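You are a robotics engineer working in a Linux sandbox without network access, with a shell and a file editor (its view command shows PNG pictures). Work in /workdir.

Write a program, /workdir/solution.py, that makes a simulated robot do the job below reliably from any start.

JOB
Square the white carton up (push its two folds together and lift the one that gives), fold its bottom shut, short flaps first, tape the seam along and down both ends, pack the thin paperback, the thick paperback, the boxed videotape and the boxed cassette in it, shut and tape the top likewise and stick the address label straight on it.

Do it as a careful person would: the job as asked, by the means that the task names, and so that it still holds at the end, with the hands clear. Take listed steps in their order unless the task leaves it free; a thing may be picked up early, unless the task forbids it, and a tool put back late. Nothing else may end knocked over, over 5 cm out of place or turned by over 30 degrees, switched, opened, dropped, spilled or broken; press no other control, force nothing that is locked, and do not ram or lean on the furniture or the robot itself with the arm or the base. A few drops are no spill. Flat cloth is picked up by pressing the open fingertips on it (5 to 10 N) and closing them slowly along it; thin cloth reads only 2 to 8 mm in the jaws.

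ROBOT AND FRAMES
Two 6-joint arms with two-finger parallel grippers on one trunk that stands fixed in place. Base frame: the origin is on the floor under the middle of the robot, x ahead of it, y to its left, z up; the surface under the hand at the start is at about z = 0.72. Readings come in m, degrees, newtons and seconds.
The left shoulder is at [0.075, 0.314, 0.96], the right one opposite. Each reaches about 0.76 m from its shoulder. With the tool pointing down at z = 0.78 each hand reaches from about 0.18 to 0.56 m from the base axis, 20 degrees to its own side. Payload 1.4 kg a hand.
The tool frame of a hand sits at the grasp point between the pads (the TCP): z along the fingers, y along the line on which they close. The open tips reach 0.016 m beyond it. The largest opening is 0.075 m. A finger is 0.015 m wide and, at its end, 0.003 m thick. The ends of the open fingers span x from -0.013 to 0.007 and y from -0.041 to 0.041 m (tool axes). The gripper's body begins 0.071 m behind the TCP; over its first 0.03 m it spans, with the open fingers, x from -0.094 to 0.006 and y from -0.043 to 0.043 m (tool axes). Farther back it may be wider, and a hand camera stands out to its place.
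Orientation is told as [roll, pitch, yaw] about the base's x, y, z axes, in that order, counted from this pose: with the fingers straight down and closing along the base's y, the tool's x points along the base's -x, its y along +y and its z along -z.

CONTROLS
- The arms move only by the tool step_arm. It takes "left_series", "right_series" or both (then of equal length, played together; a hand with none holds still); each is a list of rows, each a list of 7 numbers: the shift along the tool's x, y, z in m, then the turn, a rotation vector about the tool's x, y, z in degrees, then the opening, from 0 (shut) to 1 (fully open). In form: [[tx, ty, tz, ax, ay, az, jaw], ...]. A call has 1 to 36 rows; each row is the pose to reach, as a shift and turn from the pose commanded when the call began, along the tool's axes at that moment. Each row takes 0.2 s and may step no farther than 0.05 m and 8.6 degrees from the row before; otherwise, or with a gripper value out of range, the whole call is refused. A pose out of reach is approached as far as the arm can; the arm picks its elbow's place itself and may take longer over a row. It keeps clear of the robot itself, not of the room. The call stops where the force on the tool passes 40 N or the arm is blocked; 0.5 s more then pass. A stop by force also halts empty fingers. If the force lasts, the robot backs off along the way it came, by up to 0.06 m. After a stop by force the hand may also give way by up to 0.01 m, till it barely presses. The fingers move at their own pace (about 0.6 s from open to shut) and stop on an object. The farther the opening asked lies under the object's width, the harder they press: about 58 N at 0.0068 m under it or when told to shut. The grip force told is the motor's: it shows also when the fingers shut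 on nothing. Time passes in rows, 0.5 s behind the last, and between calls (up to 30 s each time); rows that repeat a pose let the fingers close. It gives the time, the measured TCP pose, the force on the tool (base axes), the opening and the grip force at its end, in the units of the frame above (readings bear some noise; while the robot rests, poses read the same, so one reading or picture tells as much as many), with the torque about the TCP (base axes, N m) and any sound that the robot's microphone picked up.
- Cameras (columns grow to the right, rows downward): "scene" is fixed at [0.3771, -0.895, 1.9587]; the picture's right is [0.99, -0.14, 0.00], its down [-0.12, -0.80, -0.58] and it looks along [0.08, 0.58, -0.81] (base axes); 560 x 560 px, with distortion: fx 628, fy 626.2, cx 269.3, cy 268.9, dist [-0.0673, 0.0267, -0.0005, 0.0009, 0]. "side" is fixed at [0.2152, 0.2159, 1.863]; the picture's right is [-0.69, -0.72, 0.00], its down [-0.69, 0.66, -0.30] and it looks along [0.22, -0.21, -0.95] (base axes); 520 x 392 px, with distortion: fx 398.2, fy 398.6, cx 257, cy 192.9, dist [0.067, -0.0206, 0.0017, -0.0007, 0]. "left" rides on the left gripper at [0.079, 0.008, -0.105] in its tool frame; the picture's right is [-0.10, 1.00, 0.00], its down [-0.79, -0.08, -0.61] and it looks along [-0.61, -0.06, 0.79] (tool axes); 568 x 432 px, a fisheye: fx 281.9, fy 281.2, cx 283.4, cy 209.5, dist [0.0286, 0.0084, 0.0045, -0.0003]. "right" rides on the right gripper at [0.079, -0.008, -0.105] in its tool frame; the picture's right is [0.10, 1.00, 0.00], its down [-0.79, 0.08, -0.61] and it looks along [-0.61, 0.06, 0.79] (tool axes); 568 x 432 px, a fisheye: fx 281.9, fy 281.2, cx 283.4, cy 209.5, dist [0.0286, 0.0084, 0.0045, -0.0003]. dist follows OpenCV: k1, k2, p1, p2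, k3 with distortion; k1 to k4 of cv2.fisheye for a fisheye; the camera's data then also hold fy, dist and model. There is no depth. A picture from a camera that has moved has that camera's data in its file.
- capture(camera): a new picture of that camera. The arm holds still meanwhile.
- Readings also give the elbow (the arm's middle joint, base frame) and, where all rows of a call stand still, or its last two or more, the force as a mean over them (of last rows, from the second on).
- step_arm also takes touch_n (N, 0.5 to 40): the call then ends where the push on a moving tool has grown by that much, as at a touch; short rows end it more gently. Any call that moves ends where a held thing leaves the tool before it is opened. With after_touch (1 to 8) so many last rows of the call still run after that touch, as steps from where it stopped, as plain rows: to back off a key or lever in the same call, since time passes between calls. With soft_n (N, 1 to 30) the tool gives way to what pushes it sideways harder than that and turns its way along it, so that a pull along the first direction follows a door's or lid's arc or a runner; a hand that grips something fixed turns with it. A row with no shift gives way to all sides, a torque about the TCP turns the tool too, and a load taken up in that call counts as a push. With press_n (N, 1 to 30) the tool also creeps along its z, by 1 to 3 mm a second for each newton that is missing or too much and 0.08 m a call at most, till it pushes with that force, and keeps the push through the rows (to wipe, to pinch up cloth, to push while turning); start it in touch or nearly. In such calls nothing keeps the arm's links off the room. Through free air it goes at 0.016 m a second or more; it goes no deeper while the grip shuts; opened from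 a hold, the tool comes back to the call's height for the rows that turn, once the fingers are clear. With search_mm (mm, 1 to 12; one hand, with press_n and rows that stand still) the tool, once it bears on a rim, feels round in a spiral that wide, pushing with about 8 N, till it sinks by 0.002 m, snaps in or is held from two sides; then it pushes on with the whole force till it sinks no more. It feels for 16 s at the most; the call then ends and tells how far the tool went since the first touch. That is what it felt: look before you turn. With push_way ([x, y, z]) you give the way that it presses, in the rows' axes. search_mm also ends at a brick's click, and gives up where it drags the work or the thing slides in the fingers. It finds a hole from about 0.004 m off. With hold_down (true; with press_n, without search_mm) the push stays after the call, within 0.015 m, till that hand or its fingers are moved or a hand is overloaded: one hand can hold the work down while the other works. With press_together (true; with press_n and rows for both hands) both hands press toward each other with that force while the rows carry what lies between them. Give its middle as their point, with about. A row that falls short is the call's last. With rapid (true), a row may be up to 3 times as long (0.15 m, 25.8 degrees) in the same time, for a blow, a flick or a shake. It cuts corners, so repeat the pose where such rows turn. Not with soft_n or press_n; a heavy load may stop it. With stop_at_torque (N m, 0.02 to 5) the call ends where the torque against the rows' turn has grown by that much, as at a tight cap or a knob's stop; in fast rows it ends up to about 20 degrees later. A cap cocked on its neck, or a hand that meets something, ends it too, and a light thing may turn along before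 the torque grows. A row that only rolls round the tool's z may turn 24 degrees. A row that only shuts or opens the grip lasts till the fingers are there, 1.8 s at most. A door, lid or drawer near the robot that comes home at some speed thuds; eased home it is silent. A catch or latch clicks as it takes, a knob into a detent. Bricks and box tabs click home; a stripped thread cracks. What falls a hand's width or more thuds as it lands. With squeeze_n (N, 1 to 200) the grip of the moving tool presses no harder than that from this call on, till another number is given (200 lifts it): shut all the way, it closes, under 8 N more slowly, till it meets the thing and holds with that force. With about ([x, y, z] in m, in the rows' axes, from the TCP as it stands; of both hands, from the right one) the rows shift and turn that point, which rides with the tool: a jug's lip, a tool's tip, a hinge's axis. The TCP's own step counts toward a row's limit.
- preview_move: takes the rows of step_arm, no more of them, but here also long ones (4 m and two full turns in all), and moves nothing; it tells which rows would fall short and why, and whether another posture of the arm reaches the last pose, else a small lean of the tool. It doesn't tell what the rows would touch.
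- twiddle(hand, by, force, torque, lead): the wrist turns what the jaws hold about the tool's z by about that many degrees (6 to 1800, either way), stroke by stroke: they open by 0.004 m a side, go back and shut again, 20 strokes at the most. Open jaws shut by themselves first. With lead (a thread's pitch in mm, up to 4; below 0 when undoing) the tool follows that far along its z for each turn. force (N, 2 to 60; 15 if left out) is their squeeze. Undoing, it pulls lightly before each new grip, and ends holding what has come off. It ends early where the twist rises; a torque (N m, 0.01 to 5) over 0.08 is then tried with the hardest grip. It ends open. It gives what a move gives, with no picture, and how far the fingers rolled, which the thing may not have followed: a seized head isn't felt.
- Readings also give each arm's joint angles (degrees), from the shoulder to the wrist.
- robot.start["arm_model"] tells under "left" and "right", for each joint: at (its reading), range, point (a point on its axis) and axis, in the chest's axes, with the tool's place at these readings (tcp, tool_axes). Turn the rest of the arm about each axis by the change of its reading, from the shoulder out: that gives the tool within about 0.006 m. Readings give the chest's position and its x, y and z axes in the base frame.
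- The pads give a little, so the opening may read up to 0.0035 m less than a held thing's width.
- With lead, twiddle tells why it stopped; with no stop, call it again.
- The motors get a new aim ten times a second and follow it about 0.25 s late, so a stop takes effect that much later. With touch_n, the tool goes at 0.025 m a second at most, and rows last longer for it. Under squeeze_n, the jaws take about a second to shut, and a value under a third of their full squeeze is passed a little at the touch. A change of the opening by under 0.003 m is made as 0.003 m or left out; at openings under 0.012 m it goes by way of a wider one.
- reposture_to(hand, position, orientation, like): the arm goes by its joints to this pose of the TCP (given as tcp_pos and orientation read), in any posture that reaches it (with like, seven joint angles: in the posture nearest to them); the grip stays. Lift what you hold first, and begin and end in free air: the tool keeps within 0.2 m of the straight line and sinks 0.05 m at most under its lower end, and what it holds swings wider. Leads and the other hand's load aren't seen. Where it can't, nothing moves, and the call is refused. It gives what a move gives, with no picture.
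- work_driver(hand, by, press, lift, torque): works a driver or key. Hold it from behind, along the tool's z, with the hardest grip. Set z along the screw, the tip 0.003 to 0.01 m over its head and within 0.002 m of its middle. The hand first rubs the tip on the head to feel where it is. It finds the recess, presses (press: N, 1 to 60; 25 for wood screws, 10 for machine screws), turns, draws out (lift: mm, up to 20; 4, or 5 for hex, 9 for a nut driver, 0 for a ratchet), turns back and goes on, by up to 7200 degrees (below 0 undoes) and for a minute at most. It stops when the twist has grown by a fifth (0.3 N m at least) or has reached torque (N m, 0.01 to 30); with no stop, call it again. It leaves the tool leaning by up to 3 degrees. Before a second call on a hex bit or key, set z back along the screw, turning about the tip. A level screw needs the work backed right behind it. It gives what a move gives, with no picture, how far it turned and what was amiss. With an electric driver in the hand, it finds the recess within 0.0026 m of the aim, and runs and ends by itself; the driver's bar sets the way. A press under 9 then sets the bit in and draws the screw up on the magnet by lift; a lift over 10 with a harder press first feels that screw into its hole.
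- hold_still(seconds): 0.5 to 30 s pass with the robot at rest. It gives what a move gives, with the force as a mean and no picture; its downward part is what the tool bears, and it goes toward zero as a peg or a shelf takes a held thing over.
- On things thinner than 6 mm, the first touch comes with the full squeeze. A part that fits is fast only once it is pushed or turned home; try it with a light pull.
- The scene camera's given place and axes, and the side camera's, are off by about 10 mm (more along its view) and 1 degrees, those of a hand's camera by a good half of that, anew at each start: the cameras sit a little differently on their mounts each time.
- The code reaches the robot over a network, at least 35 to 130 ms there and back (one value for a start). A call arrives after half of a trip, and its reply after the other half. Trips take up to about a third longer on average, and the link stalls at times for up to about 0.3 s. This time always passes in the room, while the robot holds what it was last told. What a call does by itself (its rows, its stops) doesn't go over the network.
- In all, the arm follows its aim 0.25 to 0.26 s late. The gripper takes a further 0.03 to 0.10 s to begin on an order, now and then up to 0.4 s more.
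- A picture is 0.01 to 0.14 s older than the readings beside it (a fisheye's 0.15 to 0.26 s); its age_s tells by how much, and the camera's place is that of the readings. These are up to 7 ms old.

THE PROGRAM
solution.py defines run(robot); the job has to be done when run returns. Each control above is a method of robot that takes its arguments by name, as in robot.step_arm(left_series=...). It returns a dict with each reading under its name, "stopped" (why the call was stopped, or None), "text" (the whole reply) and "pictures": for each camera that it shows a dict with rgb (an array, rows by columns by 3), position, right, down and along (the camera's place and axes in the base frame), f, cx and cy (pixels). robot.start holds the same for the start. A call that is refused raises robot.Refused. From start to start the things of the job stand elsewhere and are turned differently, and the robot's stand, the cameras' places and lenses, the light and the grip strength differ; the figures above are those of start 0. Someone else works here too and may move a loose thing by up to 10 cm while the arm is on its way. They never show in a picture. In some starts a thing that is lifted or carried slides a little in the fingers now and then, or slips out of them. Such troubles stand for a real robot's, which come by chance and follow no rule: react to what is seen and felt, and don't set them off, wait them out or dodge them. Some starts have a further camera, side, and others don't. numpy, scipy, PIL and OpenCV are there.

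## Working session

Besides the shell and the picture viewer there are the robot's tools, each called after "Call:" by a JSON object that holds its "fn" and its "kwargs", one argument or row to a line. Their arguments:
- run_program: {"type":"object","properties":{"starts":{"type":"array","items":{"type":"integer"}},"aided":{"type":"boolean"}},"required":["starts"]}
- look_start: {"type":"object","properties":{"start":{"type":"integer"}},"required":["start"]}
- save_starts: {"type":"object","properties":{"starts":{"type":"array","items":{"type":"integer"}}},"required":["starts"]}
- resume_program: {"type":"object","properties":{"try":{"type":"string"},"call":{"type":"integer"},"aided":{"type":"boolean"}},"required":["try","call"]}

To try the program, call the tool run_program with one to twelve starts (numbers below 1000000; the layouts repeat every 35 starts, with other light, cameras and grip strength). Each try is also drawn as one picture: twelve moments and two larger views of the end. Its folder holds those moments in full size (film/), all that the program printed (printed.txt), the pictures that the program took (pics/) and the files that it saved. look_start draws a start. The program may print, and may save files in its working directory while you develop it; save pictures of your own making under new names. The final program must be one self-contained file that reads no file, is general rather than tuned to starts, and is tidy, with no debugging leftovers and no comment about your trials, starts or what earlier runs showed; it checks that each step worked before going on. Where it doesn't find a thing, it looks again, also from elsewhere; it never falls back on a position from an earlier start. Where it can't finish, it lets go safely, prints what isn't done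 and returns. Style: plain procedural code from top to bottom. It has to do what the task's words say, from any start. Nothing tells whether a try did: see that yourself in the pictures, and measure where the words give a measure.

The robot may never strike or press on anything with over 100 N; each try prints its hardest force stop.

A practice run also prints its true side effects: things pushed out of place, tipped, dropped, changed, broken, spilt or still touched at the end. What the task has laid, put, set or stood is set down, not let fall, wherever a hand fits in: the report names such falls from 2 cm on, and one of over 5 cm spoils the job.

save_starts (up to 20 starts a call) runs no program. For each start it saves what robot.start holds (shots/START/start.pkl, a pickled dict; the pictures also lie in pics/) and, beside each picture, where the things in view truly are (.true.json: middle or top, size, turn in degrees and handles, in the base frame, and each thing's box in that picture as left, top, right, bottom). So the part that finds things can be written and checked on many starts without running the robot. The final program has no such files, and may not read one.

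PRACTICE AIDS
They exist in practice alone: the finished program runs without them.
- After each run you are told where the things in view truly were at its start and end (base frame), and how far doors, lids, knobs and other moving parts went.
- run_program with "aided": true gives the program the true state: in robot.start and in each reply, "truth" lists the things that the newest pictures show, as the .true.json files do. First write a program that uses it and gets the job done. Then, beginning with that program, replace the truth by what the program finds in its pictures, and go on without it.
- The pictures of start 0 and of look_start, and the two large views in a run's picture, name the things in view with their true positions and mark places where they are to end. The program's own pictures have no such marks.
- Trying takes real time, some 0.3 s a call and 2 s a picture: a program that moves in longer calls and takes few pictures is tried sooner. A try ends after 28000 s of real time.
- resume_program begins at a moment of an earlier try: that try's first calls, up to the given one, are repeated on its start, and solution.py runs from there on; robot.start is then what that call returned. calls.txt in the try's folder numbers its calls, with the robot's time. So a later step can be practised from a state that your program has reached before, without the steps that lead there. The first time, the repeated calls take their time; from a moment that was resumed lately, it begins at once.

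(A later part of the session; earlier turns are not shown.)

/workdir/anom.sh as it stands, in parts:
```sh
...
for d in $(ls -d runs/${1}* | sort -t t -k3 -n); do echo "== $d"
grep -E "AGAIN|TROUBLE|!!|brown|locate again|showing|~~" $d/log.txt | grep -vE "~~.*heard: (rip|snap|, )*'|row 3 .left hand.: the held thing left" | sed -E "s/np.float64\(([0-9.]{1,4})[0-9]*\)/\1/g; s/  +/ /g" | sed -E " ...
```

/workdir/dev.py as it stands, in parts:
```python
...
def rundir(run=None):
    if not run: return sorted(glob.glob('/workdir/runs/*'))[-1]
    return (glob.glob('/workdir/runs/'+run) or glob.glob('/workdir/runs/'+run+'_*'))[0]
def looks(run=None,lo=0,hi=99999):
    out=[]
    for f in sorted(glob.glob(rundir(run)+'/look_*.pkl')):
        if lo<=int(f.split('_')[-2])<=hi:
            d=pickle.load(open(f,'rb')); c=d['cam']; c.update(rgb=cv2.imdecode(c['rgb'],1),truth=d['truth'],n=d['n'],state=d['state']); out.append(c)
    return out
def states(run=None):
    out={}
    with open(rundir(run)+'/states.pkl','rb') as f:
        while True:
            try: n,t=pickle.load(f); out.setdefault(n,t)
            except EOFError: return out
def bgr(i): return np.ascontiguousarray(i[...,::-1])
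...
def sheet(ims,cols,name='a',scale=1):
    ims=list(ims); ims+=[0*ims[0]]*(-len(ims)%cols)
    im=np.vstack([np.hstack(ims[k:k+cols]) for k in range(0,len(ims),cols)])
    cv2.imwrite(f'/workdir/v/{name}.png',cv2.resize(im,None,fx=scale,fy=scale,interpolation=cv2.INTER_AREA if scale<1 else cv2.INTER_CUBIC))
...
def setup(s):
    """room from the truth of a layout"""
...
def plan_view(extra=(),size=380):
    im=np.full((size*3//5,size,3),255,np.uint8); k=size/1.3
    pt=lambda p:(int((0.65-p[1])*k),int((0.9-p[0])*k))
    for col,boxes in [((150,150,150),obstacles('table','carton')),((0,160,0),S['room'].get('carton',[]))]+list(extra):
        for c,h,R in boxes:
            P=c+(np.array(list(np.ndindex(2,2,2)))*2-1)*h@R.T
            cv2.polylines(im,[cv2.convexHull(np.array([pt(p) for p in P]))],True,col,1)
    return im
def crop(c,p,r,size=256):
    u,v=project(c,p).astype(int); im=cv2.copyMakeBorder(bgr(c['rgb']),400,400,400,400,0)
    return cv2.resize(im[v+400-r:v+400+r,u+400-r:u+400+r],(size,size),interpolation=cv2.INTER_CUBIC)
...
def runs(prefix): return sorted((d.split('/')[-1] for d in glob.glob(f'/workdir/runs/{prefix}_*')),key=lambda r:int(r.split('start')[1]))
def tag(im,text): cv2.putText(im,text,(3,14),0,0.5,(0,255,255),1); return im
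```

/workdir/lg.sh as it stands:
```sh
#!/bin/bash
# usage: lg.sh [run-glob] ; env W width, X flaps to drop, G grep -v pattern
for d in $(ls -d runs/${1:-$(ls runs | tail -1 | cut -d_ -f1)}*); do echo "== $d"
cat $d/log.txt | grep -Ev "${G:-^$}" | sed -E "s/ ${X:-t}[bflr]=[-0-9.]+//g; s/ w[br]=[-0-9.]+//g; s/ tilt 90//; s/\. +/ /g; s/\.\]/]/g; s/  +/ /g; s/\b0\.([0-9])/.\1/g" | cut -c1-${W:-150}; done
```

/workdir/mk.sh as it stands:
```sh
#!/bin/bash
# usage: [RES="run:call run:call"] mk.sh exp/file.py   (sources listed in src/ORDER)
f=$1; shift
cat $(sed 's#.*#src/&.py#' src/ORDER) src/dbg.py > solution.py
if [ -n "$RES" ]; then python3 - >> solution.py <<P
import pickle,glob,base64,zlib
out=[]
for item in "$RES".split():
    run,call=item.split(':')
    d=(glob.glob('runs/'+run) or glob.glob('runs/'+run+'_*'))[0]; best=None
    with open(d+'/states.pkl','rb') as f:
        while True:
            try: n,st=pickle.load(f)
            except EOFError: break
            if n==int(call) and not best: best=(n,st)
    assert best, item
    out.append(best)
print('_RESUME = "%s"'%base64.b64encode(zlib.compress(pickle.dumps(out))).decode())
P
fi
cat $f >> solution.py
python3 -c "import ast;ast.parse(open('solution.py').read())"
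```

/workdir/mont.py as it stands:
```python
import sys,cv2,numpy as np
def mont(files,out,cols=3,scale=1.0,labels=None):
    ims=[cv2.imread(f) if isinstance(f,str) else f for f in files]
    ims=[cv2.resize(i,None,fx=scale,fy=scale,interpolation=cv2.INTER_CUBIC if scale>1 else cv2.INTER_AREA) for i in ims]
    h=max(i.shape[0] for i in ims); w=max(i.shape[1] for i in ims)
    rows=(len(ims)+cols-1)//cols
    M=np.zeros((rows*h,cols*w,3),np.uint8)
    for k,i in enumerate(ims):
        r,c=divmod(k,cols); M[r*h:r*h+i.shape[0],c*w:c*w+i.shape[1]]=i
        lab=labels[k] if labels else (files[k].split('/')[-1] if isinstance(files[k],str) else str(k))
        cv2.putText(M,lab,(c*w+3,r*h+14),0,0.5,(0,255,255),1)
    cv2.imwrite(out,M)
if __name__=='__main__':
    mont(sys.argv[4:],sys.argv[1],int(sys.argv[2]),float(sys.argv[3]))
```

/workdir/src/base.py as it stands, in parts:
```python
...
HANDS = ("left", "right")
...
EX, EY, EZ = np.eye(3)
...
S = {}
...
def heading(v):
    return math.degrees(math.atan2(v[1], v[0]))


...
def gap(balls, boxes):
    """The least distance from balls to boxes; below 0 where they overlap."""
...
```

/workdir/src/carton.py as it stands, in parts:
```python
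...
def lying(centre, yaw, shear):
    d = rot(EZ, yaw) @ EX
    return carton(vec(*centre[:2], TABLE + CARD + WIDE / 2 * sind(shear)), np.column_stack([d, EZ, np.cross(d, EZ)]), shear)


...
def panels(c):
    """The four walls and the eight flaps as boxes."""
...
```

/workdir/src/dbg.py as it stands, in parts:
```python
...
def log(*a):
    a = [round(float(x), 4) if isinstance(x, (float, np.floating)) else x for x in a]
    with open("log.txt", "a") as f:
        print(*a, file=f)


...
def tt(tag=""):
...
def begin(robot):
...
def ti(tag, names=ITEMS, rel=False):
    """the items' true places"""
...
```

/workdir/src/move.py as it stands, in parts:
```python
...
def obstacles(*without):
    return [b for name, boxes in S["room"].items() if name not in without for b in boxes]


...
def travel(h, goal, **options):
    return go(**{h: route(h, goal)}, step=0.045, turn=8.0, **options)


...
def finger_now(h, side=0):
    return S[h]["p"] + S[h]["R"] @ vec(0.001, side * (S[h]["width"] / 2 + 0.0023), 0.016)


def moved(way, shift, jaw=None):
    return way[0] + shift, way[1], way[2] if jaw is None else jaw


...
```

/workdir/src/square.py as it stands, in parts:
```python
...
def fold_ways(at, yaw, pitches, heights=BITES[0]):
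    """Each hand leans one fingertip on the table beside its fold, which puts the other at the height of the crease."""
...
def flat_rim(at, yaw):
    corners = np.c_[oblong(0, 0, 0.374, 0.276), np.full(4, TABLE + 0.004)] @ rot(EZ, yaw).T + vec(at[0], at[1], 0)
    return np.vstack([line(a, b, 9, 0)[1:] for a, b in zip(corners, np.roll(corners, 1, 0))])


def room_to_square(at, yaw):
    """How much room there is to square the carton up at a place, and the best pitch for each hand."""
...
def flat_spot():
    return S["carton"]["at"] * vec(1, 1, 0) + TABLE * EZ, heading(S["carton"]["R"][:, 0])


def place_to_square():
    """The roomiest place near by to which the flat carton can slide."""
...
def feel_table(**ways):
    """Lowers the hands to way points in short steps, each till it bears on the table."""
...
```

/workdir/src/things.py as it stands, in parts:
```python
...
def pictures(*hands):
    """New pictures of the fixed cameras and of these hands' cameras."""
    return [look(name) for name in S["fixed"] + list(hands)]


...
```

```bash
cd /workdir && cat src/pack.py; sed -n '/^HAND_BALLS\|^def arm_balls\|^BALLS\|^def hand_balls/,/^def box/p' src/base.py
```

```text
# ---------------------------------------------------------------- taking items from the rack

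def item_balls(name):
    """Points round both faces of an item, from its middle."""
    ring = np.array([(x, y, z) for x in (-1, -0.5, 0, 0.5, 1) for y in (-1, 1) for z in (-1, -0.33, 0.33, 1) if 1 in (abs(x), abs(z))])
    return ring * ITEMS[name]["size"] / 2


def item_grip(name, lean, from_end, depth=None):
    """The left hand's pose in an item's frame: on its spine, leaning toward its far end."""
    length, _, height = ITEMS[name]["size"]
    R = axes((-sind(lean), 0, -cosd(lean)), x=EX)
    return vec(from_end - length / 2, 0, height / 2 - (depth or ITEMS[name]["depth"])) - R @ FINGER_END, R


def holding(pose, grip, jaw=0.0):
    return pose[0] + pose[1] @ grip[0], pose[1] @ grip[1], jaw


def held_pose(grip):
    R = S["left"]["R"] @ grip[1].T
    return S["left"]["p"] - R @ grip[0], R


def raised(pose, lift):
    return pose[0] + lift * EZ, pose[1]


def in_rack(name, rack, side=0):
    item = ITEMS[name]
    return beside(rack, 0, item["slot"], RACK_FLOOR - TABLE + item["size"][2] / 2), rot(EZ, rack[1] + side)


def best_grip(name, racks, grips):
    """The side and the grip that suit an item at these places of the rack, and the degrees of room that they leave the joints."""
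    def room(side, grip):
        return min(solve("left", *holding(raised(in_rack(name, rack, side), z), grip)[:2])[1] for rack in racks for z in (0, 0.03))
    return max(((side, grip, min(10.0, float(room(side, grip)))) for grip in grips for side in (0, 180)), key=lambda choice: choice[2])


def packing_grip(name, rack):
    return best_grip(name, [rack], [item_grip(name, lean, from_end) for lean, from_end in ((33, 0.028), (36, 0.025), (40, 0.021))])


def see_rack():
    """Finds the rack anew by the items that are still in it."""
    for _ in range(3):
        old = S["rack"]
        middle = np.mean([in_rack(name, old)[0] for name in S["racked"]], 0)
        cams = [view("left", middle + 0.03 * EZ, 0, 0.28)] + pictures()
        put_rack(spot_of("rack", cams, old[0], 0.12, old[1], 45, ["left"]))
        if np.linalg.norm(S["rack"][0] - old[0]) < 0.04:
            break


def grip_item(name, side, grip, wary=True):
    """Grips an item in the rack, and gives the hand's pose in its frame; None if the item isn't there."""
    thick, hand, rack, pose = ITEMS[name]["size"][1], S["left"], S["rack"], in_rack(name, S["rack"], side)
    jaw = (thick + 0.02) / 0.075
    travel("left", holding((pose[0] + pose[1] @ vec(0.02, 0, 0.07), pose[1]), grip, jaw), rest=1)
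    cams = pictures("left")
    if wary and has_moved("rack", rack, cams, 1.15):
        return None
    if (name, side) in S.setdefault("spines", {}):
        (at, _), likeness = recognise(cams[-1], name, S["spines"][name, side], [(pose[0], pose[1] @ rot(EZ, a)) for a in (-2, 0, 2)], 25)
        log("   along", name, np.round(1000 * (at - pose[0]) @ pose[1]), likeness)
        pose = pose[0] + (likeness > 0.55) * ((at - pose[0]) @ pose[1][:, 0]) * pose[1][:, 0], pose[1]
    else:
        S["spines"][name, side] = lettering(cams[-1], name, pose)
    go(left=[holding(raised(pose, z), grip, jaw) for z in (0.04, 0.025, 0.015, 0.008, 0.004)], step=0.015, rest=1)
    settle(times=6, left=holding(pose, grip, jaw))
    go(left=(None, None, 0), rest=2, squeeze_n=200)
    log("   gripped", name, hand["width"], np.round(1000 * (pose[1].T @ (hand["p"] - pose[0]) - grip[0])), np.round(rotvec(pose[1].T @ hand["R"] @ grip[1].T)))
    if abs(hand["width"] - thick + 0.001) < 0.003:
        return (hand["p"] - pose[0]) @ pose[1] * vec(1, 0, 1), axes(hand["R"][:, 2] @ pose[1] * vec(1, 0, 1), x=EX)
    go(left=[(None, None, jaw)] * 2 + [holding(raised(pose, 0.07), grip, jaw)])
    return None


def place_for_rack(names, home):
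    """The place nearest to its own at which the rack offers these items to the left hand."""
    things = obstacles("table", "rack", *ITEMS)
    for size, turn, pull in sorted((abs(pull) / 0.05 + (turn / 20) ** 2, turn, pull) for turn in range(-20, 21, 5) for pull in np.arange(-12, 13) / 100):
        spot = beside(home, 0, pull), home[1] + turn
        corners = np.array([(*beside(spot, x, y, 0.02), 0) for x in (-0.1, 0, 0.1) for y in (-0.1, 0, 0.1)])
        if all(packing_grip(name, spot)[2] > (7 if size else 3) for name in names) and (size == 0 or gap(corners, things) > 0.01):
            return spot
    return home


def move_rack(to, wary):
    """Drags the rack by the videotape."""
    name, start = "boxed videotape", S["rack"]
    side, grip, _ = best_grip(name, [start, to], [item_grip(name, lean, 0.095, 0.033) for lean in (15, 25, 5, 35, -5)])
    grip = grip_item(name, side, grip, wary)
    if grip:
        first, last = held_pose(grip), in_rack(name, to, side)
        across = last[1][:, 1] * ((last[0] - first[0]) @ last[1][:, 1])
        force, twist, n = 5 * across / max(np.linalg.norm(across), 0.01), 0.0, 2 + int(np.linalg.norm(across) / 0.015)
        for k in range(1, n + 4):
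            at, R = blend(first, last, min(1.0, k / n))
            go(left=leaning("left", holding((at + 0.005 * EZ, rot(EZ, twist) @ R), grip), force, at - 0.04 * EZ), step=0.008, turn=3, rest=1)
            now = held_pose(grip)
            lack, lag = (at - now[0]) @ R[:, 1], rotvec(R @ now[1].T)[2]
            force, twist = R[:, 1] * np.clip(force @ R[:, 1] + 200 * lack, -16, 16), np.clip(twist + 0.7 * lag, -14, 14)
            log("   drag", np.round(1000 * (at - now[0]) @ R), np.round(rotvec(R @ now[1].T) @ R), np.round(force, 1), twist, S["left"]["width"])
            if k >= n and abs(lack) < 0.004 and abs(lag) < 3:
                break
        pose = vec(*now[0][:2], first[0][2]), rot(EZ, heading(now[1][:, 0]))
        go(left=[holding(pose, grip, jaw) for jaw in (0, 0, 0.62, 0.62, 0.62)] + [holding(raised(pose, 0.07), grip, 0.62)], step=0.015)
        put_rack(to)
        S["rack moved"] = True
    see_rack()
    ti("moved"); log(S["rack"], to)


def offer(names):
    """Brings the rack to where these items can be taken, as near to its own place as can be."""
    put_rack(S["rack"])
    see_rack()
    for k in range(4):
        if not S.get("rack moved"):
            S["rack's place"] = S["rack"]
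        to = place_for_rack(names, S["rack's place"])
        near = np.linalg.norm(to[0] - S["rack"][0]) < 0.025 and abs(wrapped(to[1] - S["rack"][1])) < 12
        if near and all(packing_grip(name, S["rack"])[2] > 3 for name in names):
            return
        move_rack(to, k == 0)


def hold_item(name, grip):
    """Notes the left hand's pose in the frame of the item that it holds."""
    points = (item_balls(name) - grip[0]) @ grip[1]
    S["left"].update(load=[np.c_[points, np.zeros(len(points))]], weight=(ITEMS[name]["weight"], -grip[0] @ grip[1]), grip=grip)


def see_item(name):
    """Notes how far the held item has slid and tipped in the fingers, by its spine in the hand's camera."""
    cam, (at, R), tip, hand = unmasked(look("left")), held_pose(S["left"]["grip"]), finger_now("left"), S["left"]
    same = recognise(cam, name, S["held spine"], [(at, R)], 1)[1]
    log("   in hand", same)
    if same < 0.7:
        poses = [(tip + R @ (rot(EY, pitch) @ ((at - tip) @ R) + z * EZ), R @ rot(EY, pitch)) for pitch in range(-6, 33, 2) for z in np.arange(-8, 3) / 500]
        pose, likeness = recognise(cam, name, S["held spine"], poses, 15)
        log("   slid", likeness, np.round(1000 * (pose[0] - at) @ R), np.round(rotvec(R.T @ pose[1])))
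        if likeness > max(0.5, same + 0.15):
            hold_item(name, ((hand["p"] - pose[0]) @ pose[1], pose[1].T @ hand["R"]))


# ---------------------------------------------------------------- packing

OVER_FLAPS = HIGH + FLAP + 0.014


def in_carton(name, d, m, lift, pitch=0.0, tilt=0.0):
    """An item's pose with its lowest corner that far over the carton's floor."""
    R = rot(EX, tilt) @ rot(EY, pitch)
    return rim_at(d, m, CARD - HIGH + lift + np.abs(R[2]) @ ITEMS[name]["size"] / 2), S["carton"]["R"] @ R


def lead(poses, step=0.015):
    """Leads the held item through poses, and gives what it then lacks; that is added to later poses."""
    (shift, turn), grip = S["trim"], S["left"]["grip"]
    go(left=[holding((at + shift, turned(turn) @ R), grip) for at, R in poses], step=step, turn=5, rest=1)
    at, R = held_pose(grip)
    S["trim"] = np.clip(shift + 0.6 * (poses[-1][0] - at), -0.015, 0.015), np.clip(turn + 0.6 * rotvec(poses[-1][1] @ R.T), -5, 5)
    Rc = S["carton"]["R"]
    log("   L", S["robot"].n, "want", np.round(1000 * (poses[-1][0] - rim_at(0, 0, CARD - HIGH)) @ Rc), "err", np.round(1000 * (at - poses[-1][0]) @ Rc), np.round(rotvec(R @ poses[-1][1].T) @ Rc, 1), "F", np.round(S["left"]["force"] @ Rc), "w", S["left"]["width"])
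    return poses[-1][0] - at


def take_item(name):
    """Lifts an item out of the rack."""
    put_rack(S["rack"])
    for k in range(5):
        grip = grip_item(name, *packing_grip(name, S["rack"])[:2], k != 1)
        if grip:
            break
        see_rack()
    else:
        raise Trouble(f"the {name} is not gripped")
    pose = held_pose(grip)
    S["held spine"] = lettering(unmasked(look("left")), name, pose)
    hold_item(name, grip)
    S["slot"] = pose
    del S["room"][name]
    back = unit((S["left"]["shoulder"] - pose[0]) * vec(1, 1, 0)) @ pose[1][:, 0] * pose[1][:, 0]
    go(left=[holding(raised(pose, 0.04), grip), holding((pose[0] + 0.15 * EZ + 0.05 * back, pose[1]), grip)], step=0.02, rest=1)
    see_item(name)


def return_item():
    """Stands an item that is still held back in the rack."""
    if S["left"]["load"]:
        travel("left", holding(raised(S["slot"], 0.15), S["left"]["grip"]))
        for lift in (0.035, 0.0):
            reach_to("left", holding(raised(S["slot"], lift), S["left"]["grip"]))
        let_go("left", 0.65, 0.08 * EZ)


def way_down(name, m, lifts, nudge=0.0):
    """Poses of the held item over the carton's floor, at which it and the hand keep equally clear of both ends."""
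    (length, _, height), (at, R) = ITEMS[name]["size"], S["left"]["grip"]
    balls = np.vstack([hand_balls(0.3), WRIST])
    x, _, z = (at + balls[:, :3] @ R.T).T
    low = z + height / 2 < HIGH + 0.055
    d = nudge - (min(-length / 2, (x - balls[:, 3])[low].min()) + max(length / 2, (x + balls[:, 3])[low].max())) / 2
    pitch = 47 - heading(-R[::-2, 2])
    return [in_carton(name, np.interp(z, (0.09, OVER_FLAPS), (d, d / 2)), m, z, np.interp(z, (0.06, OVER_FLAPS), (0, pitch)), ITEMS[name]["lane"][4]) for z in lifts]


def pack_next():
    """Stands the next item in the carton beside the others, and shoves them up to the far wall with it."""
    name, hand = S["racked"][0], S["left"]
    first, last, low, end, _ = ITEMS[name]["lane"]
    if len(S["racked"]) % 2 == 0:
        offer(S["racked"][:2])
    bring(WORK, 0.02, 7)
    take_item(name)
    for nudge in (0, -0.006, 0.006, 0):
        for _ in range(3):
            travel("left", holding(way_down(name, first, [OVER_FLAPS])[0], hand["grip"]), rest=1)
            if watch("right"):
                break
        see_item(name)
        check("over"); ti("over", [name], 1); log("      held", np.round(1000 * (held_pose(hand["grip"])[0] - rim_at(0, 0, CARD - HIGH)) @ S["carton"]["R"]), round(rotvec(S["carton"]["R"].T @ held_pose(hand["grip"])[1])[1])); mark("over")
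        S["trim"] = np.zeros(3), np.zeros(3)
        lead(way_down(name, first, [OVER_FLAPS], nudge))
        if all(lead(way_down(name, first, lifts, nudge))[2] > -0.016 for lifts in ([0.16], [0.12], [0.09], [0.06], [low])):
            break
        height = (held_pose(hand["grip"])[0] - rim_at(0, 0, CARD - HIGH))[2] - ITEMS[name]["size"][2] / 2
        go(left=[holding(pose, hand["grip"]) for pose in way_down(name, first, np.linspace(height, OVER_FLAPS, 6), nudge)], step=0.015)
    else:
        raise Trouble(f"the {name} doesn't go into the carton")
    lead(way_down(name, last, (low, max(end, 0.006)), nudge), 0.006)
    lead(way_down(name, last, [end], nudge), 0.006)
    jaw = (ITEMS[name]["size"][1] + 0.01) / 0.075
    let_go("left", jaw)
    S["racked"].remove(name)
    go(left=[holding(pose, hand["grip"], jaw) for pose in way_down(name, last, (0.03, 0.06), nudge) + way_down(name, last / 2, (0.11, 0.16))], step=0.015)
    snap(); ti("off", [n for n in ITEMS if n not in S["racked"]], 1)
def hand_balls(jaw):
    """Balls (x, y, z, radius) in the tool frame that outline the fingers and the palm."""
    w, parts = jaw * 0.0375, []
    for s in (-1, 1):
        for x0, x1, x2 in ((0.007, 0.007, 0.005), (0.001, -0.013, -0.035), (-0.005, -0.033, -0.075)):
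            parts += [line((x0, s * (w + 0.0023), 0.016), (x1, s * (w + 0.009), -0.014), 4, 0),
                      line((x1, s * (w + 0.009), -0.014), (x2, s * (w + 0.028), -0.06), 5, 0),
                      line((x0, s * w, 0.016), (x2, s * w, -0.06), 5, 0)]
    return np.vstack(parts + [line((-0.088, y, -0.08), (-0.008, y, -0.08), 5, 0.016) for y in (-0.03, 0, 0.03)])


WRIST = np.vstack([line((-0.044, 0, -0.11), (-0.044, 0, -0.19), 4, 0.032), line((0, 0, -0.124), (0.07, 0, -0.122), 6, 0.007),
                   [(0.086, 0, -0.118, 0.022)]])


def arm_balls(h, p, R, jaw, q=None):
    """Balls in the base frame that outline the hand, what it holds, and last the wrist and the arm."""
    balls = np.vstack([hand_balls(round(jaw, 1))] + S[h]["load"] + [WRIST])
    _, _, points, dirs = forward(h, solve(h, p, R)[0] if q is None else q)
    wrist, up = p + R @ vec(-0.044, 0, -0.166), dirs[4] * S[h]["rest"][3][4, 2]
    return np.vstack([np.c_[p + balls[:, :3] @ R.T, balls[:, 3]], line(wrist + 0.05 * up, wrist + 0.08 * up, 2, 0.045),
                      line(points[3], wrist + 0.06 * up, 3, 0.04), line(points[2], points[3], 7, 0.042),
                      line(points[1], points[2], 7, 0.042)])


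def box(centre, size, R=np.eye(3)):
```

```bash
cd /workdir && cat > rooms.py <<'E'
exec(open('/workdir/dev.py').read())
ims=[]
for s in map(int,sys.argv[1:]):
    setup(s); t=time.time(); at,yaw=flat_spot(); r0=room_to_square(at,yaw)[0]; to=place_to_square(); r,p=room_to_square(*to)
    print(s,'now',round(r0,3),at[:2].round(3),round(yaw),'best',round(r,3),to[0][:2].round(3),round(to[1]),p,'rim',round(gap(flat_rim(*to),obstacles('table','carton')),3))
    im=plan_view([((0,0,255),panels(lying(*to,2)))]); ims.append(tag(im,str(s)))
sheet(ims,4)
E
rm -f v/a.png; time python3 rooms.py 16 22 24 25 28 31 34 30 0 1 2 3
```

```text
16 now -0.018 [0.409 0.007] -79 best 0.014 [ 0.384 -0.045] -90 [0, 16] rim 0.055
22 now -0.028 [ 0.511 -0.011] -88 best 0.0 [ 0.372 -0.019] -86 [16, 16] rim 0.022
24 now -0.041 [0.539 0.091] -71 best 0.014 [0.501 0.097] -75 [16, 16] rim 0.036
25 now -0.016 [ 0.386 -0.102] -93 best -0.001 [ 0.439 -0.098] -76 [16, 0] rim 0.006
28 now 0.01 [0.436 0.039] -90 best 0.015 [0.431 0.038] -92 [16, 16] rim 0.056
31 now -0.043 [0.517 0.011] -65 best 0.004 [ 0.417 -0.01 ] -106 [0, 8] rim -0.004
34 now -0.276 [0.497 0.019] -3 best 0.01 [ 0.431 -0.074] -109 [0, 16] rim 0.004
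30 now 0.003 [ 0.491 -0.134] -99 best 0.014 [ 0.485 -0.113] -102 [8, 16] rim 0.046
0 now -0.024 [ 0.49  -0.031] -67 best 0.012 [ 0.422 -0.046] -106 [0, 16] rim 0.006
1 now -0.018 [ 0.454 -0.024] -84 best 0.014 [ 0.428 -0.007] -103 [0, 16] rim 0.011
2 now -0.016 [0.394 0.02 ] -90 best 0.015 [0.485 0.041] -80 [0, 8] rim 0.029
3 now -0.029 [ 0.457 -0.162] -86 best 0.014 [ 0.429 -0.122] -105 [0, 16] rim 0.006
real	0m14.330s
user	0m14.432s
sys	0m0.052s
```

View /workdir/v/a.png

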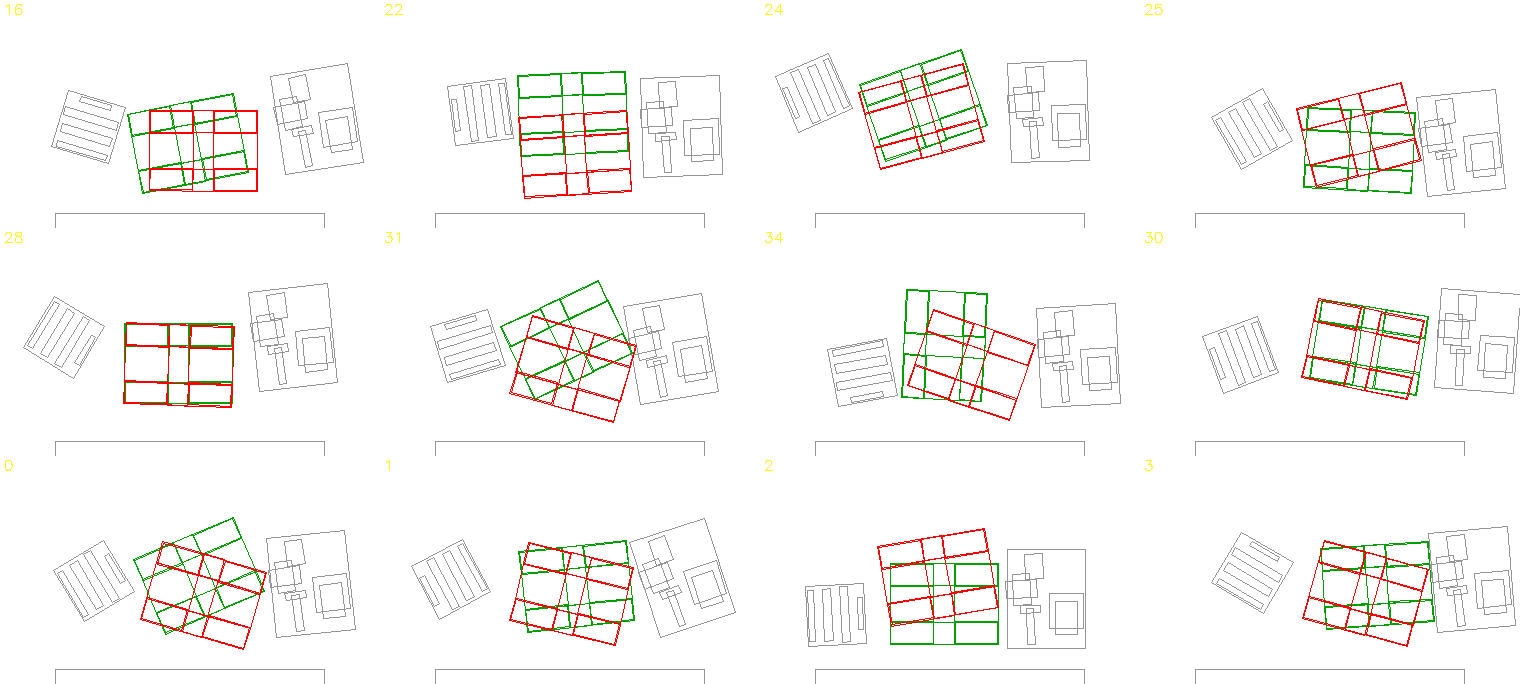

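```bash
cd /workdir && for r in 100_start16 100_start22 100_start24 100_start25 102_start63; do W=140 ./lg.sh $r | sed -n '1,/mark square the/p' | grep -v "^ find flat" | head -48 | sed 's/step_arm stopped in//; s/the force on the tool passed its limit//; s/(the readings.*//'; done
```

```text
== runs/100_start16
 find board [ .481 -.427] 9.2 .12
 find gun [ .379 -.391] 11.0 .13
 find label [ .428 -.506] 8.8 .49
 find rack [.45 .348] -106.0 .53
#### mark find the things call 29 t 38.9
 room -.0218 [.395 .009 .72 ] -78.25
 slid to [ .4151 -.0155 .72 ] -61.51
 room .0085 [ .4171 -.0075 .72 ] -63.26
#### mark placed call 46 t 77.4
 T 40 t=98.9: C[.382, .086, .722] yaw -64.0 tilt 0; bf=.1 bl=0 br=-.1 wl=2
 span .2635
 room -.0169 [.3881 .0255 .72 ] -63.76
 slid to [ .4151 -.0155 .72 ] -61.51
 room .0089 [ .4281 -.0145 .72 ] -64.76
#### mark placed call 87 t 132.2
 T 40 t=153.8: C[.397, .079, .722] yaw -66.0 tilt 0; bf=.1 bl=0 br=-0 wl=2
 span .2673
 room -.0142 [.4051 .0215 .72 ] -67.26
 slid to [ .4151 -.0155 .72 ] -61.51
 room .0088 [ .4251 -.0135 .72 ] -62.51
#### mark placed call 128 t 185.9
 !! call 142  row 6 (left hand):  at 40 N 
 !! call 143  row 3 (left hand):  at 48 N 
 T 40 t=207.9: C[.432, .018, .724] yaw -64.0 tilt 1; bb=.1 bf=.1 bl=0 br=0 wl=34.5
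 span .3416
 !! call 145  row 3 (left hand):  at 57 N 
 !! call 146  row 3 (left hand):  at 50 N 
 !! call 147  row 4 (left hand):  at 52 N 
 fit [ .4581 -.0677 .7984] -63.9751 84.5899 .2943
 T after t=236.4: C[.434, .008, .722] yaw -65.0 tilt 0; bb=.1 bf=.2 bl=0 br=0 wl=18.1
 room -.025 [ .4791 -.0415 .72 ] -64.51
 room -.0247 [ .4811 -.0435 .72 ] -65.01
 room -.025 [ .4791 -.0425 .72 ] -64.51
 room -.0043 [ .4821 -.0435 .72 ] -64.76
 room -.004 [ .4831 -.0435 .72 ] -65.01
#### mark placed call 211 t 306.1
 room -.0249 [ .4791 -.0385 .72 ] -64.51
 room -.0045 [ .4811 -.0425 .72 ] -64.51
#### mark placed call 235 t 340.3
 T 40 t=377.6: C[.44, -.028, .748] yaw -58.0 tilt 14; bb=.1 br=0 wl=48.6
 span .3285
 fit [ .487 -.1279 .7976] -57.7381 87.634 .9
 T after t=408.9: C[.5, -.13, .722] yaw -58.0 tilt 0; bb=.1 bf=.2 bl=0 br=0 wl=88
#### mark square the carton up call 271 t 408.9
== runs/100_start22
 find board [ .468 -.377] 1.8 .1
 find gun [ .373 -.327] 4.0 .07
 find label [ .405 -.447] 2.0 .53
 find rack [.51 .31] 8.8 .33
#### mark find the things call 29 t 39.4
 room -.0269 [ .507 -.007 .72 ] -88.0
 slid to [ .3451 -.0072 .72 ] -88.6175
 room .0109 [ .3511 -.0042 .72 ] -86.8675
#### mark placed call 46 t 80.8
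 T 40 t=98.3: C[.355, .029, .723] yaw -86.0 tilt 1; bb=0 bf=.1 bl=0 br=-0 wl=42.1
 span .3515
 !! call 61  row 2 (left hand):  at 40 N 
 !! call 62  row 4 (left hand):  at 51 N 
 !! call 63  row 4 (left hand):  at 52 N 
 !! call 64  row 9 (right hand):  at 45 N 
 !! call 66  row 3 (right hand):  at 61 N 
 fit [ .3521 -.0614 .7979] -87.913 96.4139 .3046
 T after t=122.6: C[.354, .017, .722] yaw -88.0 tilt 0; bb=0 bl=0 br=-0 wl=38.9
 room -.0442 [.2871 .1058 .72 ] -89.6175
 room -.0279 [ .3271 -.0112 .72 ] -97.8675
 room -.0176 [ .3351 -.0092 .72 ] -97.1175
 slid to [ .3451 -.0072 .72 ] -88.6175
 room -.0061 [ .3451 -.0042 .72 ] -83.3675
 slid to [ .3452 -.0029 .72 ] -88.4456
 room .0102 [ .3512 -.0039 .72 ] -87.1956
#### mark placed call 139 t 196.3
 room -.0035 [ .3352 -.0039 .72 ] -92.6956
 slid to [ .3521 -.0039 .72 ] -86.5675
 room .0003 [ .3711 -.0049 .72 ] -85.0675
#### mark placed call 170 t 233.7
 !! call 188  row 2 (left hand):  at 41 N 
 T 40 t=261.2: C[.367, .007, .727] yaw -90.0 tilt 2; bf=.3 bl=-0 br=.3 wl=58.6
 span .3172
 room -.009 [ .3631 -.0199 .72 ] -90.0675
 room -.0118 [ .3651 -.0179 .72 ] -90.0675
 slid to [ .3493 -.0032 .72 ] -87.4364
 room .0013 [ .3583 -.0002 .72 ] -81.4364
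#### mark placed call 226 t 304.3
 room .0076 [ .3553 -.0112 .72 ] -86.6864
#### mark placed call 238 t 316.2
 room .006 [ .3613 -.0122 .72 ] -86.1864
#### mark placed call 250 t 328.0
 room .0048 [ .3463 -.0112 .72 ] -86.4364
#### mark placed call 262 t 339.7
 room .0046 [ .3593 -.0122 .72 ] -86.9364
#### mark placed call 274 t 351.5
 !! call 293  row 2 (left hand):  at 42 N 
== runs/100_start24
 find board [ .524 -.331] 2.8 .12
 find gun [ .428 -.285] 5.5 .09
 find label [ .464 -.402] 2.2 .51
 find rack [.576 .471] 24.8 .37
#### mark find the things call 29 t 41.0
 room -.0523 [.538 .096 .72 ] -70.0
 slid to [.4918 .1027 .72 ] -74.5774
 room .0138 [.4918 .1037 .72 ] -74.5774
#### mark placed call 46 t 81.5
 T 40 t=104.7: C[.485, .141, .722] yaw -75.0 tilt 0; bb=0 bf=.1 bl=0 br=0 wl=39.3
 span .3518
 !! call 64  row 3 (left hand):  at 40 N 
 !! call 65  row 5 (left hand):  at 47 N 
 fit [.5355 .0253 .7969] -71.3136 85.6926 .4015
 T after t=134.4: C[.502, .125, .722] yaw -72.0 tilt 0; bb=.2 bf=-0 bl=.2 br=.7 wl=23.9
 room .0151 [.4418 .0787 .72 ] -89.0774
#### mark placed call 82 t 137.7
 room -.0837 [.5828 .0837 .72 ] -71.0774
 room -.0089 [ .4468 -.0213 .72 ] -88.3274
 room -.0249 [ .4488 -.1093 .72 ] -89.0774
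 room -.0079 [ .4458 -.0213 .72 ] -89.0774
 room -.0249 [ .4498 -.1083 .72 ] -90.0774
 room -.0648 [.5588 .0347 .72 ] -69.8274
 T 40 t=280.5: C[.505, .119, .722] yaw -70.0 tilt 0; bf=0 bl=.2 wl=3.8
 span .2596
 room -.055 [.5278 .0577 .72 ] -66.5774
 slid to [.4931 .1027 .72 ] -75.0228
 room .0039 [.5021 .1007 .72 ] -78.0228
#### mark placed call 200 t 319.8
 !! call 215  row 2 (left hand):  at 40 N 
 T 40 t=341.8: C[.493, .142, .722] yaw -79.0 tilt 0; bb=.4 bf=.1 bl=.2 br=-0 wl=42.6
 span .3481
 fit [.5148 .0482 .7985] -80.0633 91.8921 .8634
 T after t=372.0: C[.515, .04, .722] yaw -81.0 tilt 0; bb=.4 bf=.1 bl=.2 br=-0 wl=91.5
#### mark square the carton up call 229 t 372.0
== runs/100_start25
 find board [ .398 -.448] 5.5 .15
 find gun [ .3 -.404] 7.8 .18
 find label [ .341 -.523] 5.2 .31
 find rack [.445 .267] -150.0 .47
#### mark find the things call 29 t 40.8
 room -.0161 [ .371 -.101 .72 ] -92.25
 slid to [ .4445 -.0927 .72 ] -75.4613
 room -.0053 [ .4625 -.0847 .72 ] -74.9613
 slid to [ .4389 -.0928 .72 ] -77.0857
 room -.0026 [ .4259 -.0938 .72 ] -76.0857
#### mark placed call 63 t 107.9
 T 40 t=131.8: C[.421, -.012, .722] yaw -76.0 tilt 0; bf=.1 bl=0 wl=2
 span .2713
 room -.0115 [ .4209 -.0808 .72 ] -76.3357
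 slid to [ .4445 -.0927 .72 ] -75.4613
 room -.0022 [ .4505 -.0917 .72 ] -75.4613
#### mark placed call 104 t 166.0
 T 40 t=189.1: C[.446, -.006, .722] yaw -75.0 tilt 0; bf=.1 bl=0 wl=2
 span .2634
 room -.0146 [ .4485 -.0697 .72 ] -73.4613
 slid to [ .4445 -.0927 .72 ] -75.4613
 room -.0032 [ .4515 -.0897 .72 ] -77.4613
#### mark placed call 144 t 224.1
 T 40 t=248.2: C[.445, -.005, .722] yaw -78.0 tilt 0; bf=.1 bl=0 wl=2
 span .2677
 room -.0123 [ .4415 -.0727 .72 ] -78.4613
 slid to [ .4445 -.0927 .72 ] -75.4613
 room -.0007 [ .4495 -.0897 .72 ] -74.9613
#### mark placed call 185 t 283.1
 T 40 t=305.2: C[.463, -.05, .723] yaw -75.0 tilt 1; bb=0 bf=.1 bl=0 wl=38.4
 span .3562
 !! call 202  row 3 (left hand):  at 40 N 
 !! call 203  row 6 (left hand):  at 47 N 
 !! call 204  row 5 (left hand):  at 40 N 
 !! call 205  row 12 (right hand):  at 52 N 
 !! call 207  row 4 (right hand):  at 53 N 
 fit [ .4575 -.1012 .7985] -74.4031 77.2259 .3059
 T after t=331.9: C[.466, -.061, .722] yaw -74.0 tilt 0; bb=0 bf=.1 bl=0 br=0 wl=38.7
 TROUBLE the carton is not squared up
== runs/102_start63
 find board [ .518 -.352] 6.0 .09
 find gun [ .416 -.311] 7.2 .07
 find label [ .46 -.427] 6.0 .47
 find rack [.518 .428] 148.2 .42
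#### mark find the things call 29 t 41.0
 room -.213 [.427 .039 .72 ] -90.0
 slid to [.6213 .0704 .72 ] -89.5556
 room -.1756 [.4803 .0524 .72 ] -85.0556
 slid to [.6213 .0697 .72 ] -89.5556
 room -.1627 [.5123 .0587 .72 ] -78.8056
 slid to [.6213 .0697 .72 ] -89.5556
 room -.1554 [.5333 .0617 .72 ] -74.0556
 slid to [.6214 .0592 .72 ] -89.7435
 room -.1335 [.5554 .0632 .72 ] -73.9935
 slid to [.6214 .0592 .72 ] -89.7435
 room -.1174 [.5804 .0612 .72 ] -70.7435
 slid to [.6214 .0592 .72 ] -89.7435
 room -.0605 [.6064 .0602 .72 ] -81.4935
 slid to [.6217 .0517 .72 ] -89.8027
 T 40 t=268.0: C[.631, .087, .723] yaw -88.0 tilt 1; bb=0 bf=.4 bl=0 br=.1 wl=40.5
 span .3494
 fit [ .6425 -.0069 .7942] -88.6848 91.2966 .8533
 T after t=300.2: C[.649, -.008, .722] yaw -89.0 tilt 0; bb=0 bl=0 br=.1 wl=91.6
#### mark square the carton up call 173 t 300.2
```

```bash
cd /workdir && cat > /tmp/e.py <<'E'
exec(open('/workdir/dev.py').read())
out=[]
for r in runs('099')+runs('100')+runs('102')+runs('098')+runs('097'):
    try:
        with open(rundir(r)+'/states.pkl','rb') as f:
            while True:
                n,t=pickle.load(f)
                if 'edge' in t: break
        c=t['carton']; R=c['R']
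        out.append(f"{r.split('start')[1]}:{t['edge']:.2f}/{flat_rim(c['at'],heading(R[:,0]))[:,0].min():.2f}/{t['board'][0][0]:.2f}")
    except Exception as e: pass
print(' '.join(out))
E
python3 /tmp/e.py
cat > exp/bear.py <<'E'
def run(robot):
    begin(robot)
    at, yaw = flat_spot()
    room, pitches = room_to_square(at, yaw)
    for h, way in zip(HANDS, fold_ways(at, yaw, pitches)):
        travel(h, moved(way, 0.05 * EZ))
    left, right = fold_ways(at, yaw, pitches)
    feel_table(left=left, right=right)
    log(room, pitches, finger_now("left", 1), finger_now("left", -1), left[0], S["left"]["force"])
    pictures(*HANDS); tt("x"); ti("x")
E
RES="100_start16:46 100_start25:63 102_start31:235" ./mk.sh exp/bear.py; ls runs | grep -E "^(100_start16|100_start25|102_start31)"
```

```text
1:0.27/0.29/0.48 4:0.26/0.26/0.46 5:0.21/0.25/0.40 8:0.26/0.24/0.45 10:0.26/0.25/0.44 11:0.26/0.26/0.49 12:0.31/0.35/0.50 13:0.26/0.32/0.47 14:0.31/0.32/0.49 15:0.26/0.30/0.45 16:0.25/0.22/0.48 17:0.21/0.27/0.43 18:0.32/0.28/0.53 19:0.26/0.30/0.45 20:0.26/0.29/0.46 21:0.27/0.24/0.49 22:0.26/0.36/0.47 23:0.26/0.31/0.45 24:0.32/0.34/0.52 25:0.20/0.23/0.40 26:0.27/0.30/0.46 27:0.31/0.29/0.53 9:0.32/0.35/0.52 30:0.32/0.32/0.51 31:0.27/0.31/0.49 32:0.26/0.30/0.45 33:0.32/0.36/0.52 34:0.26/0.30/0.46 63:0.57/0.29/0.52 2:0.21/0.22/0.41 7:0.32/0.22/0.52
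100_start16
100_start25
102_start31
```

Call:
{"fn": "resume_program", "kwargs": {
  "try": "100_start16",
  "call": 46,
  "aided": true
}}

```text
start 16: the program ran to its end; ended at 93 s after 14 calls; force stops 0; side effects: none; picture: runs/103_start16/film.png
truly, at the start (base frame, m): white carton middle [0.395, 0.081, 0.722], turned -79.0 degrees; thin paperback middle [0.384, 0.371, 0.782], turned -17.0 degrees; white carton inside top [0.339, 0.07, 0.798], turned -79.0 degrees; thick paperback middle [0.438, 0.355, 0.783], turned -17.0 degrees; boxed videotape middle [0.495, 0.338, 0.78], turned -17.0 degrees; boxed cassette middle [0.545, 0.323, 0.763], turned -17.0 degrees; address label middle [0.439, -0.511, 0.803], turned -81.0 degrees; white carton back bottom flap middle [0.324, -0.086, 0.731], turned to 0.0 degrees (shut 90.0, open 0.0); white carton right bottom flap middle [0.334, -0.119, 0.724], turned to -0.0 degrees (shut 90.0, open 0.0); white carton front bottom flap middle [0.295, 0.062, 0.722], turned to 0.0 degrees (shut 90.0, open 0.0); white carton left bottom flap middle [0.293, 0.097, 0.728], turned to 0.0 degrees (shut 90.0, open 0.0); white carton back wall middle [0.423, -0.066, 0.731], turned to 178.0 degrees (shut 90.0, open 0.0); white carton right wall middle [0.43, -0.101, 0.724], turned to 2.0 degrees (shut 90.0, open 0.0); white carton left wall middle [0.388, 0.115, 0.728], turned to 2.0 degrees (shut 90.0, open 0.0); white carton back top flap middle [0.523, -0.047, 0.731], turned to 0.0 degrees (shut 90.0, open 0.0); white carton right top flap middle [0.526, -0.082, 0.724], turned to -0.0 degrees (shut 90.0, open 0.0)
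truly, at the end (base frame, m): white carton middle [0.394, 0.056, 0.722], turned -64.0 degrees; thin paperback middle [0.384, 0.371, 0.782], turned -17.0 degrees; white carton inside top [0.343, 0.03, 0.798], turned -64.0 degrees; thick paperback middle [0.438, 0.355, 0.783], turned -17.0 degrees; boxed videotape middle [0.495, 0.338, 0.78], turned -17.0 degrees; boxed cassette middle [0.545, 0.323, 0.763], turned -17.0 degrees; address label middle [0.439, -0.511, 0.803], turned -81.0 degrees; white carton left wall middle [0.379, 0.087, 0.728], turned to 2.0 degrees (shut 90.0, open 0.0); white carton right wall middle [0.476, -0.11, 0.724], turned to 2.0 degrees (shut 90.0, open 0.0); white carton back wall middle [0.461, -0.079, 0.731], turned to 178.0 degrees (shut 90.0, open 0.0); white carton left bottom flap middle [0.291, 0.044, 0.728], turned to 0.0 degrees (shut 90.0, open 0.0); white carton left top flap middle [0.466, 0.13, 0.728], turned to 0.0 degrees (shut 90.0, open 0.0); white carton right bottom flap middle [0.389, -0.153, 0.724], turned to 0.0 degrees (shut 90.0, open 0.0); blue tape gun middle [0.48, -0.361, 0.757], turned 11.0 degrees; white carton front bottom flap middle [0.303, 0.011, 0.722], turned to 0.1 degrees (shut 90.0, open 0.0); white carton back top flap middle [0.551, -0.034, 0.731], turned to 0.0 degrees (shut 90.0, open 0.0)
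truly, parts that move: white carton back bottom flap turns from 90 (shut) to 0 (open) degrees: 0 at the start, 0 to 0 on the way, 0 at the end; white carton right bottom flap turns from 90 (shut) to 0 (open) degrees: -0 at the start, -0 to -0 on the way, 0 at the end; white carton front bottom flap turns from 90 (shut) to 0 (open) degrees: 0 at the start, 0 to 0.1 on the way, 0.1 at the end; white carton left bottom flap turns from 90 (shut) to 0 (open) degrees: 0 at the start, 0 to 0 on the way, 0 at the end; white carton back wall turns from 90 (shut) to 0 (open) degrees: 178 at the start, 178 to 178 on the way, 178 at the end; white carton right wall turns from 90 (shut) to 0 (open) degrees: 2 at the start, 2 to 2 on the way, 2 at the end; white carton left wall turns from 90 (shut) to 0 (open) degrees: 2 at the start, 2 to 2 on the way, 2 at the end; white carton back top flap turns from 90 (shut) to 0 (open) degrees: 0 at the start, 0 to 0 on the way, 0 at the end
```

Call:
{"fn": "resume_program", "kwargs": {
  "try": "100_start25",
  "call": 63,
  "aided": true
}}

```text
start 25: the program ran to its end; ended at 123 s after 13 calls; force stops 0; side effects: tape board is still touched; post gun is still touched; post audio is still touched; picture: runs/104_start25/film.png
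truly, at the start (base frame, m): white carton middle [0.39, -0.027, 0.722], turned -93.0 degrees; thin paperback middle [0.417, 0.339, 0.782], turned -60.0 degrees; white carton inside top [0.333, -0.025, 0.798], turned -93.0 degrees; thick paperback middle [0.445, 0.29, 0.783], turned -60.0 degrees; boxed videotape middle [0.475, 0.239, 0.78], turned -60.0 degrees; boxed cassette middle [0.501, 0.193, 0.763], turned -60.0 degrees; address label middle [0.354, -0.523, 0.803], turned -84.0 degrees; white carton back bottom flap middle [0.281, -0.172, 0.731], turned to 0.0 degrees (shut 90.0, open 0.0); white carton back wall middle [0.383, -0.177, 0.731], turned to 178.0 degrees (shut 90.0, open 0.0); white carton front bottom flap middle [0.289, -0.022, 0.722], turned to 0.0 degrees (shut 90.0, open 0.0); white carton left bottom flap middle [0.294, 0.012, 0.728], turned to 0.0 degrees (shut 90.0, open 0.0); white carton left wall middle [0.392, 0.008, 0.728], turned to 2.0 degrees (shut 90.0, open 0.0); white carton back top flap middle [0.484, -0.182, 0.731], turned to 0.0 degrees (shut 90.0, open 0.0); white carton front top flap middle [0.491, -0.032, 0.722], turned to 0.0 degrees (shut 90.0, open 0.0); white carton left top flap middle [0.489, 0.003, 0.728], turned to 0.0 degrees (shut 90.0, open 0.0); blue tape gun middle [0.404, -0.376, 0.757], turned 8.0 degrees
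truly, at the end (base frame, m): white carton middle [0.424, -0.025, 0.722], turned -76.0 degrees; thin paperback middle [0.417, 0.339, 0.782], turned 103.0 degrees; white carton inside top [0.368, -0.039, 0.798], turned -76.0 degrees; thick paperback middle [0.445, 0.29, 0.783], turned 103.0 degrees; boxed videotape middle [0.475, 0.239, 0.78], turned 103.0 degrees; boxed cassette middle [0.506, 0.193, 0.764], turned 119.0 degrees; address label middle [0.354, -0.523, 0.803], turned -84.0 degrees; white carton left wall middle [0.415, 0.009, 0.728], turned to 2.0 degrees (shut 90.0, open 0.0); blue tape gun middle [0.403, -0.376, 0.757], turned 7.0 degrees; white carton back wall middle [0.46, -0.171, 0.731], turned to 178.0 degrees (shut 90.0, open 0.0); white carton left top flap middle [0.51, 0.032, 0.728], turned to 0.0 degrees (shut 90.0, open 0.0); white carton right top flap middle [0.563, -0.181, 0.724], turned to 0.0 degrees (shut 90.0, open 0.0); white carton left bottom flap middle [0.321, -0.015, 0.728], turned to 0.0 degrees (shut 90.0, open 0.0); white carton front top flap middle [0.522, -0.001, 0.722], turned to 0.0 degrees (shut 90.0, open 0.0); white carton back bottom flap middle [0.362, -0.195, 0.731], turned to 0.0 degrees (shut 90.0, open 0.0); white carton back top flap middle [0.558, -0.146, 0.731], turned to 0.0 degrees (shut 90.0, open 0.0)
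truly, parts that move: white carton back bottom flap turns from 90 (shut) to 0 (open) degrees: 0 at the start, 0 to 0 on the way, 0 at the end; white carton back wall turns from 90 (shut) to 0 (open) degrees: 178 at the start, 178 to 178 on the way, 178 at the end; white carton front bottom flap turns from 90 (shut) to 0 (open) degrees: 0 at the start, 0 to 0.1 on the way, 0.1 at the end; white carton left bottom flap turns from 90 (shut) to 0 (open) degrees: 0 at the start, 0 to 0 on the way, 0 at the end; white carton left wall turns from 90 (shut) to 0 (open) degrees: 2 at the start, 2 to 2 on the way, 2 at the end; white carton back top flap turns from 90 (shut) to 0 (open) degrees: 0 at the start, 0 to 0 on the way, 0 at the end; white carton front top flap turns from 90 (shut) to 0 (open) degrees: 0 at the start, 0 to 0 on the way, 0 at the end; white carton left top flap turns from 90 (shut) to 0 (open) degrees: 0 at the start, 0 to 0 on the way, 0 at the end
```

```bash
cd /workdir && cat runs/103*/log.txt runs/104*/log.txt | cut -c1-250; cat > /tmp/p.py <<'E'
exec(open('/workdir/dev.py').read())
ims=[]
for r in ('103','104'):
    C=looks(r)
    for c in C:
        S.clear(); S.update(c['state'])
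        if c['name'] in HANDS: ims.append(cv2.resize(bgr(c['rgb'])[:,68:500],(400,400)))
        elif c['name']=='scene': ims.append(crop(c,S['carton']['at'],130,400))
sheet(ims,3)
E
rm -f v/a.png; python3 /tmp/p.py
```

```text
0.0085 [16, 8] [0.323  0.1734 0.7242] [0.3275 0.1645 0.7278] [0.3226 0.1722 0.7364] [-5.5  1.7 13.7]
   T x t=92.6: C[0.394, 0.056, 0.722] yaw -64.0 tilt 0; bf=0.1 bl=0 br=0 tb=0 tl=0 wb=178 wl=2 wr=2
   I x n=60: [369. 374. 782.] y-17.0 t90 [423. 358. 783.] y-17.0 t90 [481. 342. 780.] y-17.0 t90 [531. 327. 763.] y-17.0 t90
-0.0026 [8, 0] [0.3859 0.1013 0.7285] [0.388  0.0918 0.732 ] [0.3758 0.1031 0.7367] [-5.4  1.7 15. ]
   T x t=122.3: C[0.424, -0.025, 0.722] yaw -76.0 tilt 0; bb=0 bl=0 tb=0 tf=0 tl=0 tr=0 wb=178 wl=2
   I x n=76: [403. 340. 782.] y103.0 t90 [431. 291. 783.] y103.0 t90 [461. 240. 780.] y103.0 t90 [492. 194. 764.] y119.0 t96
```

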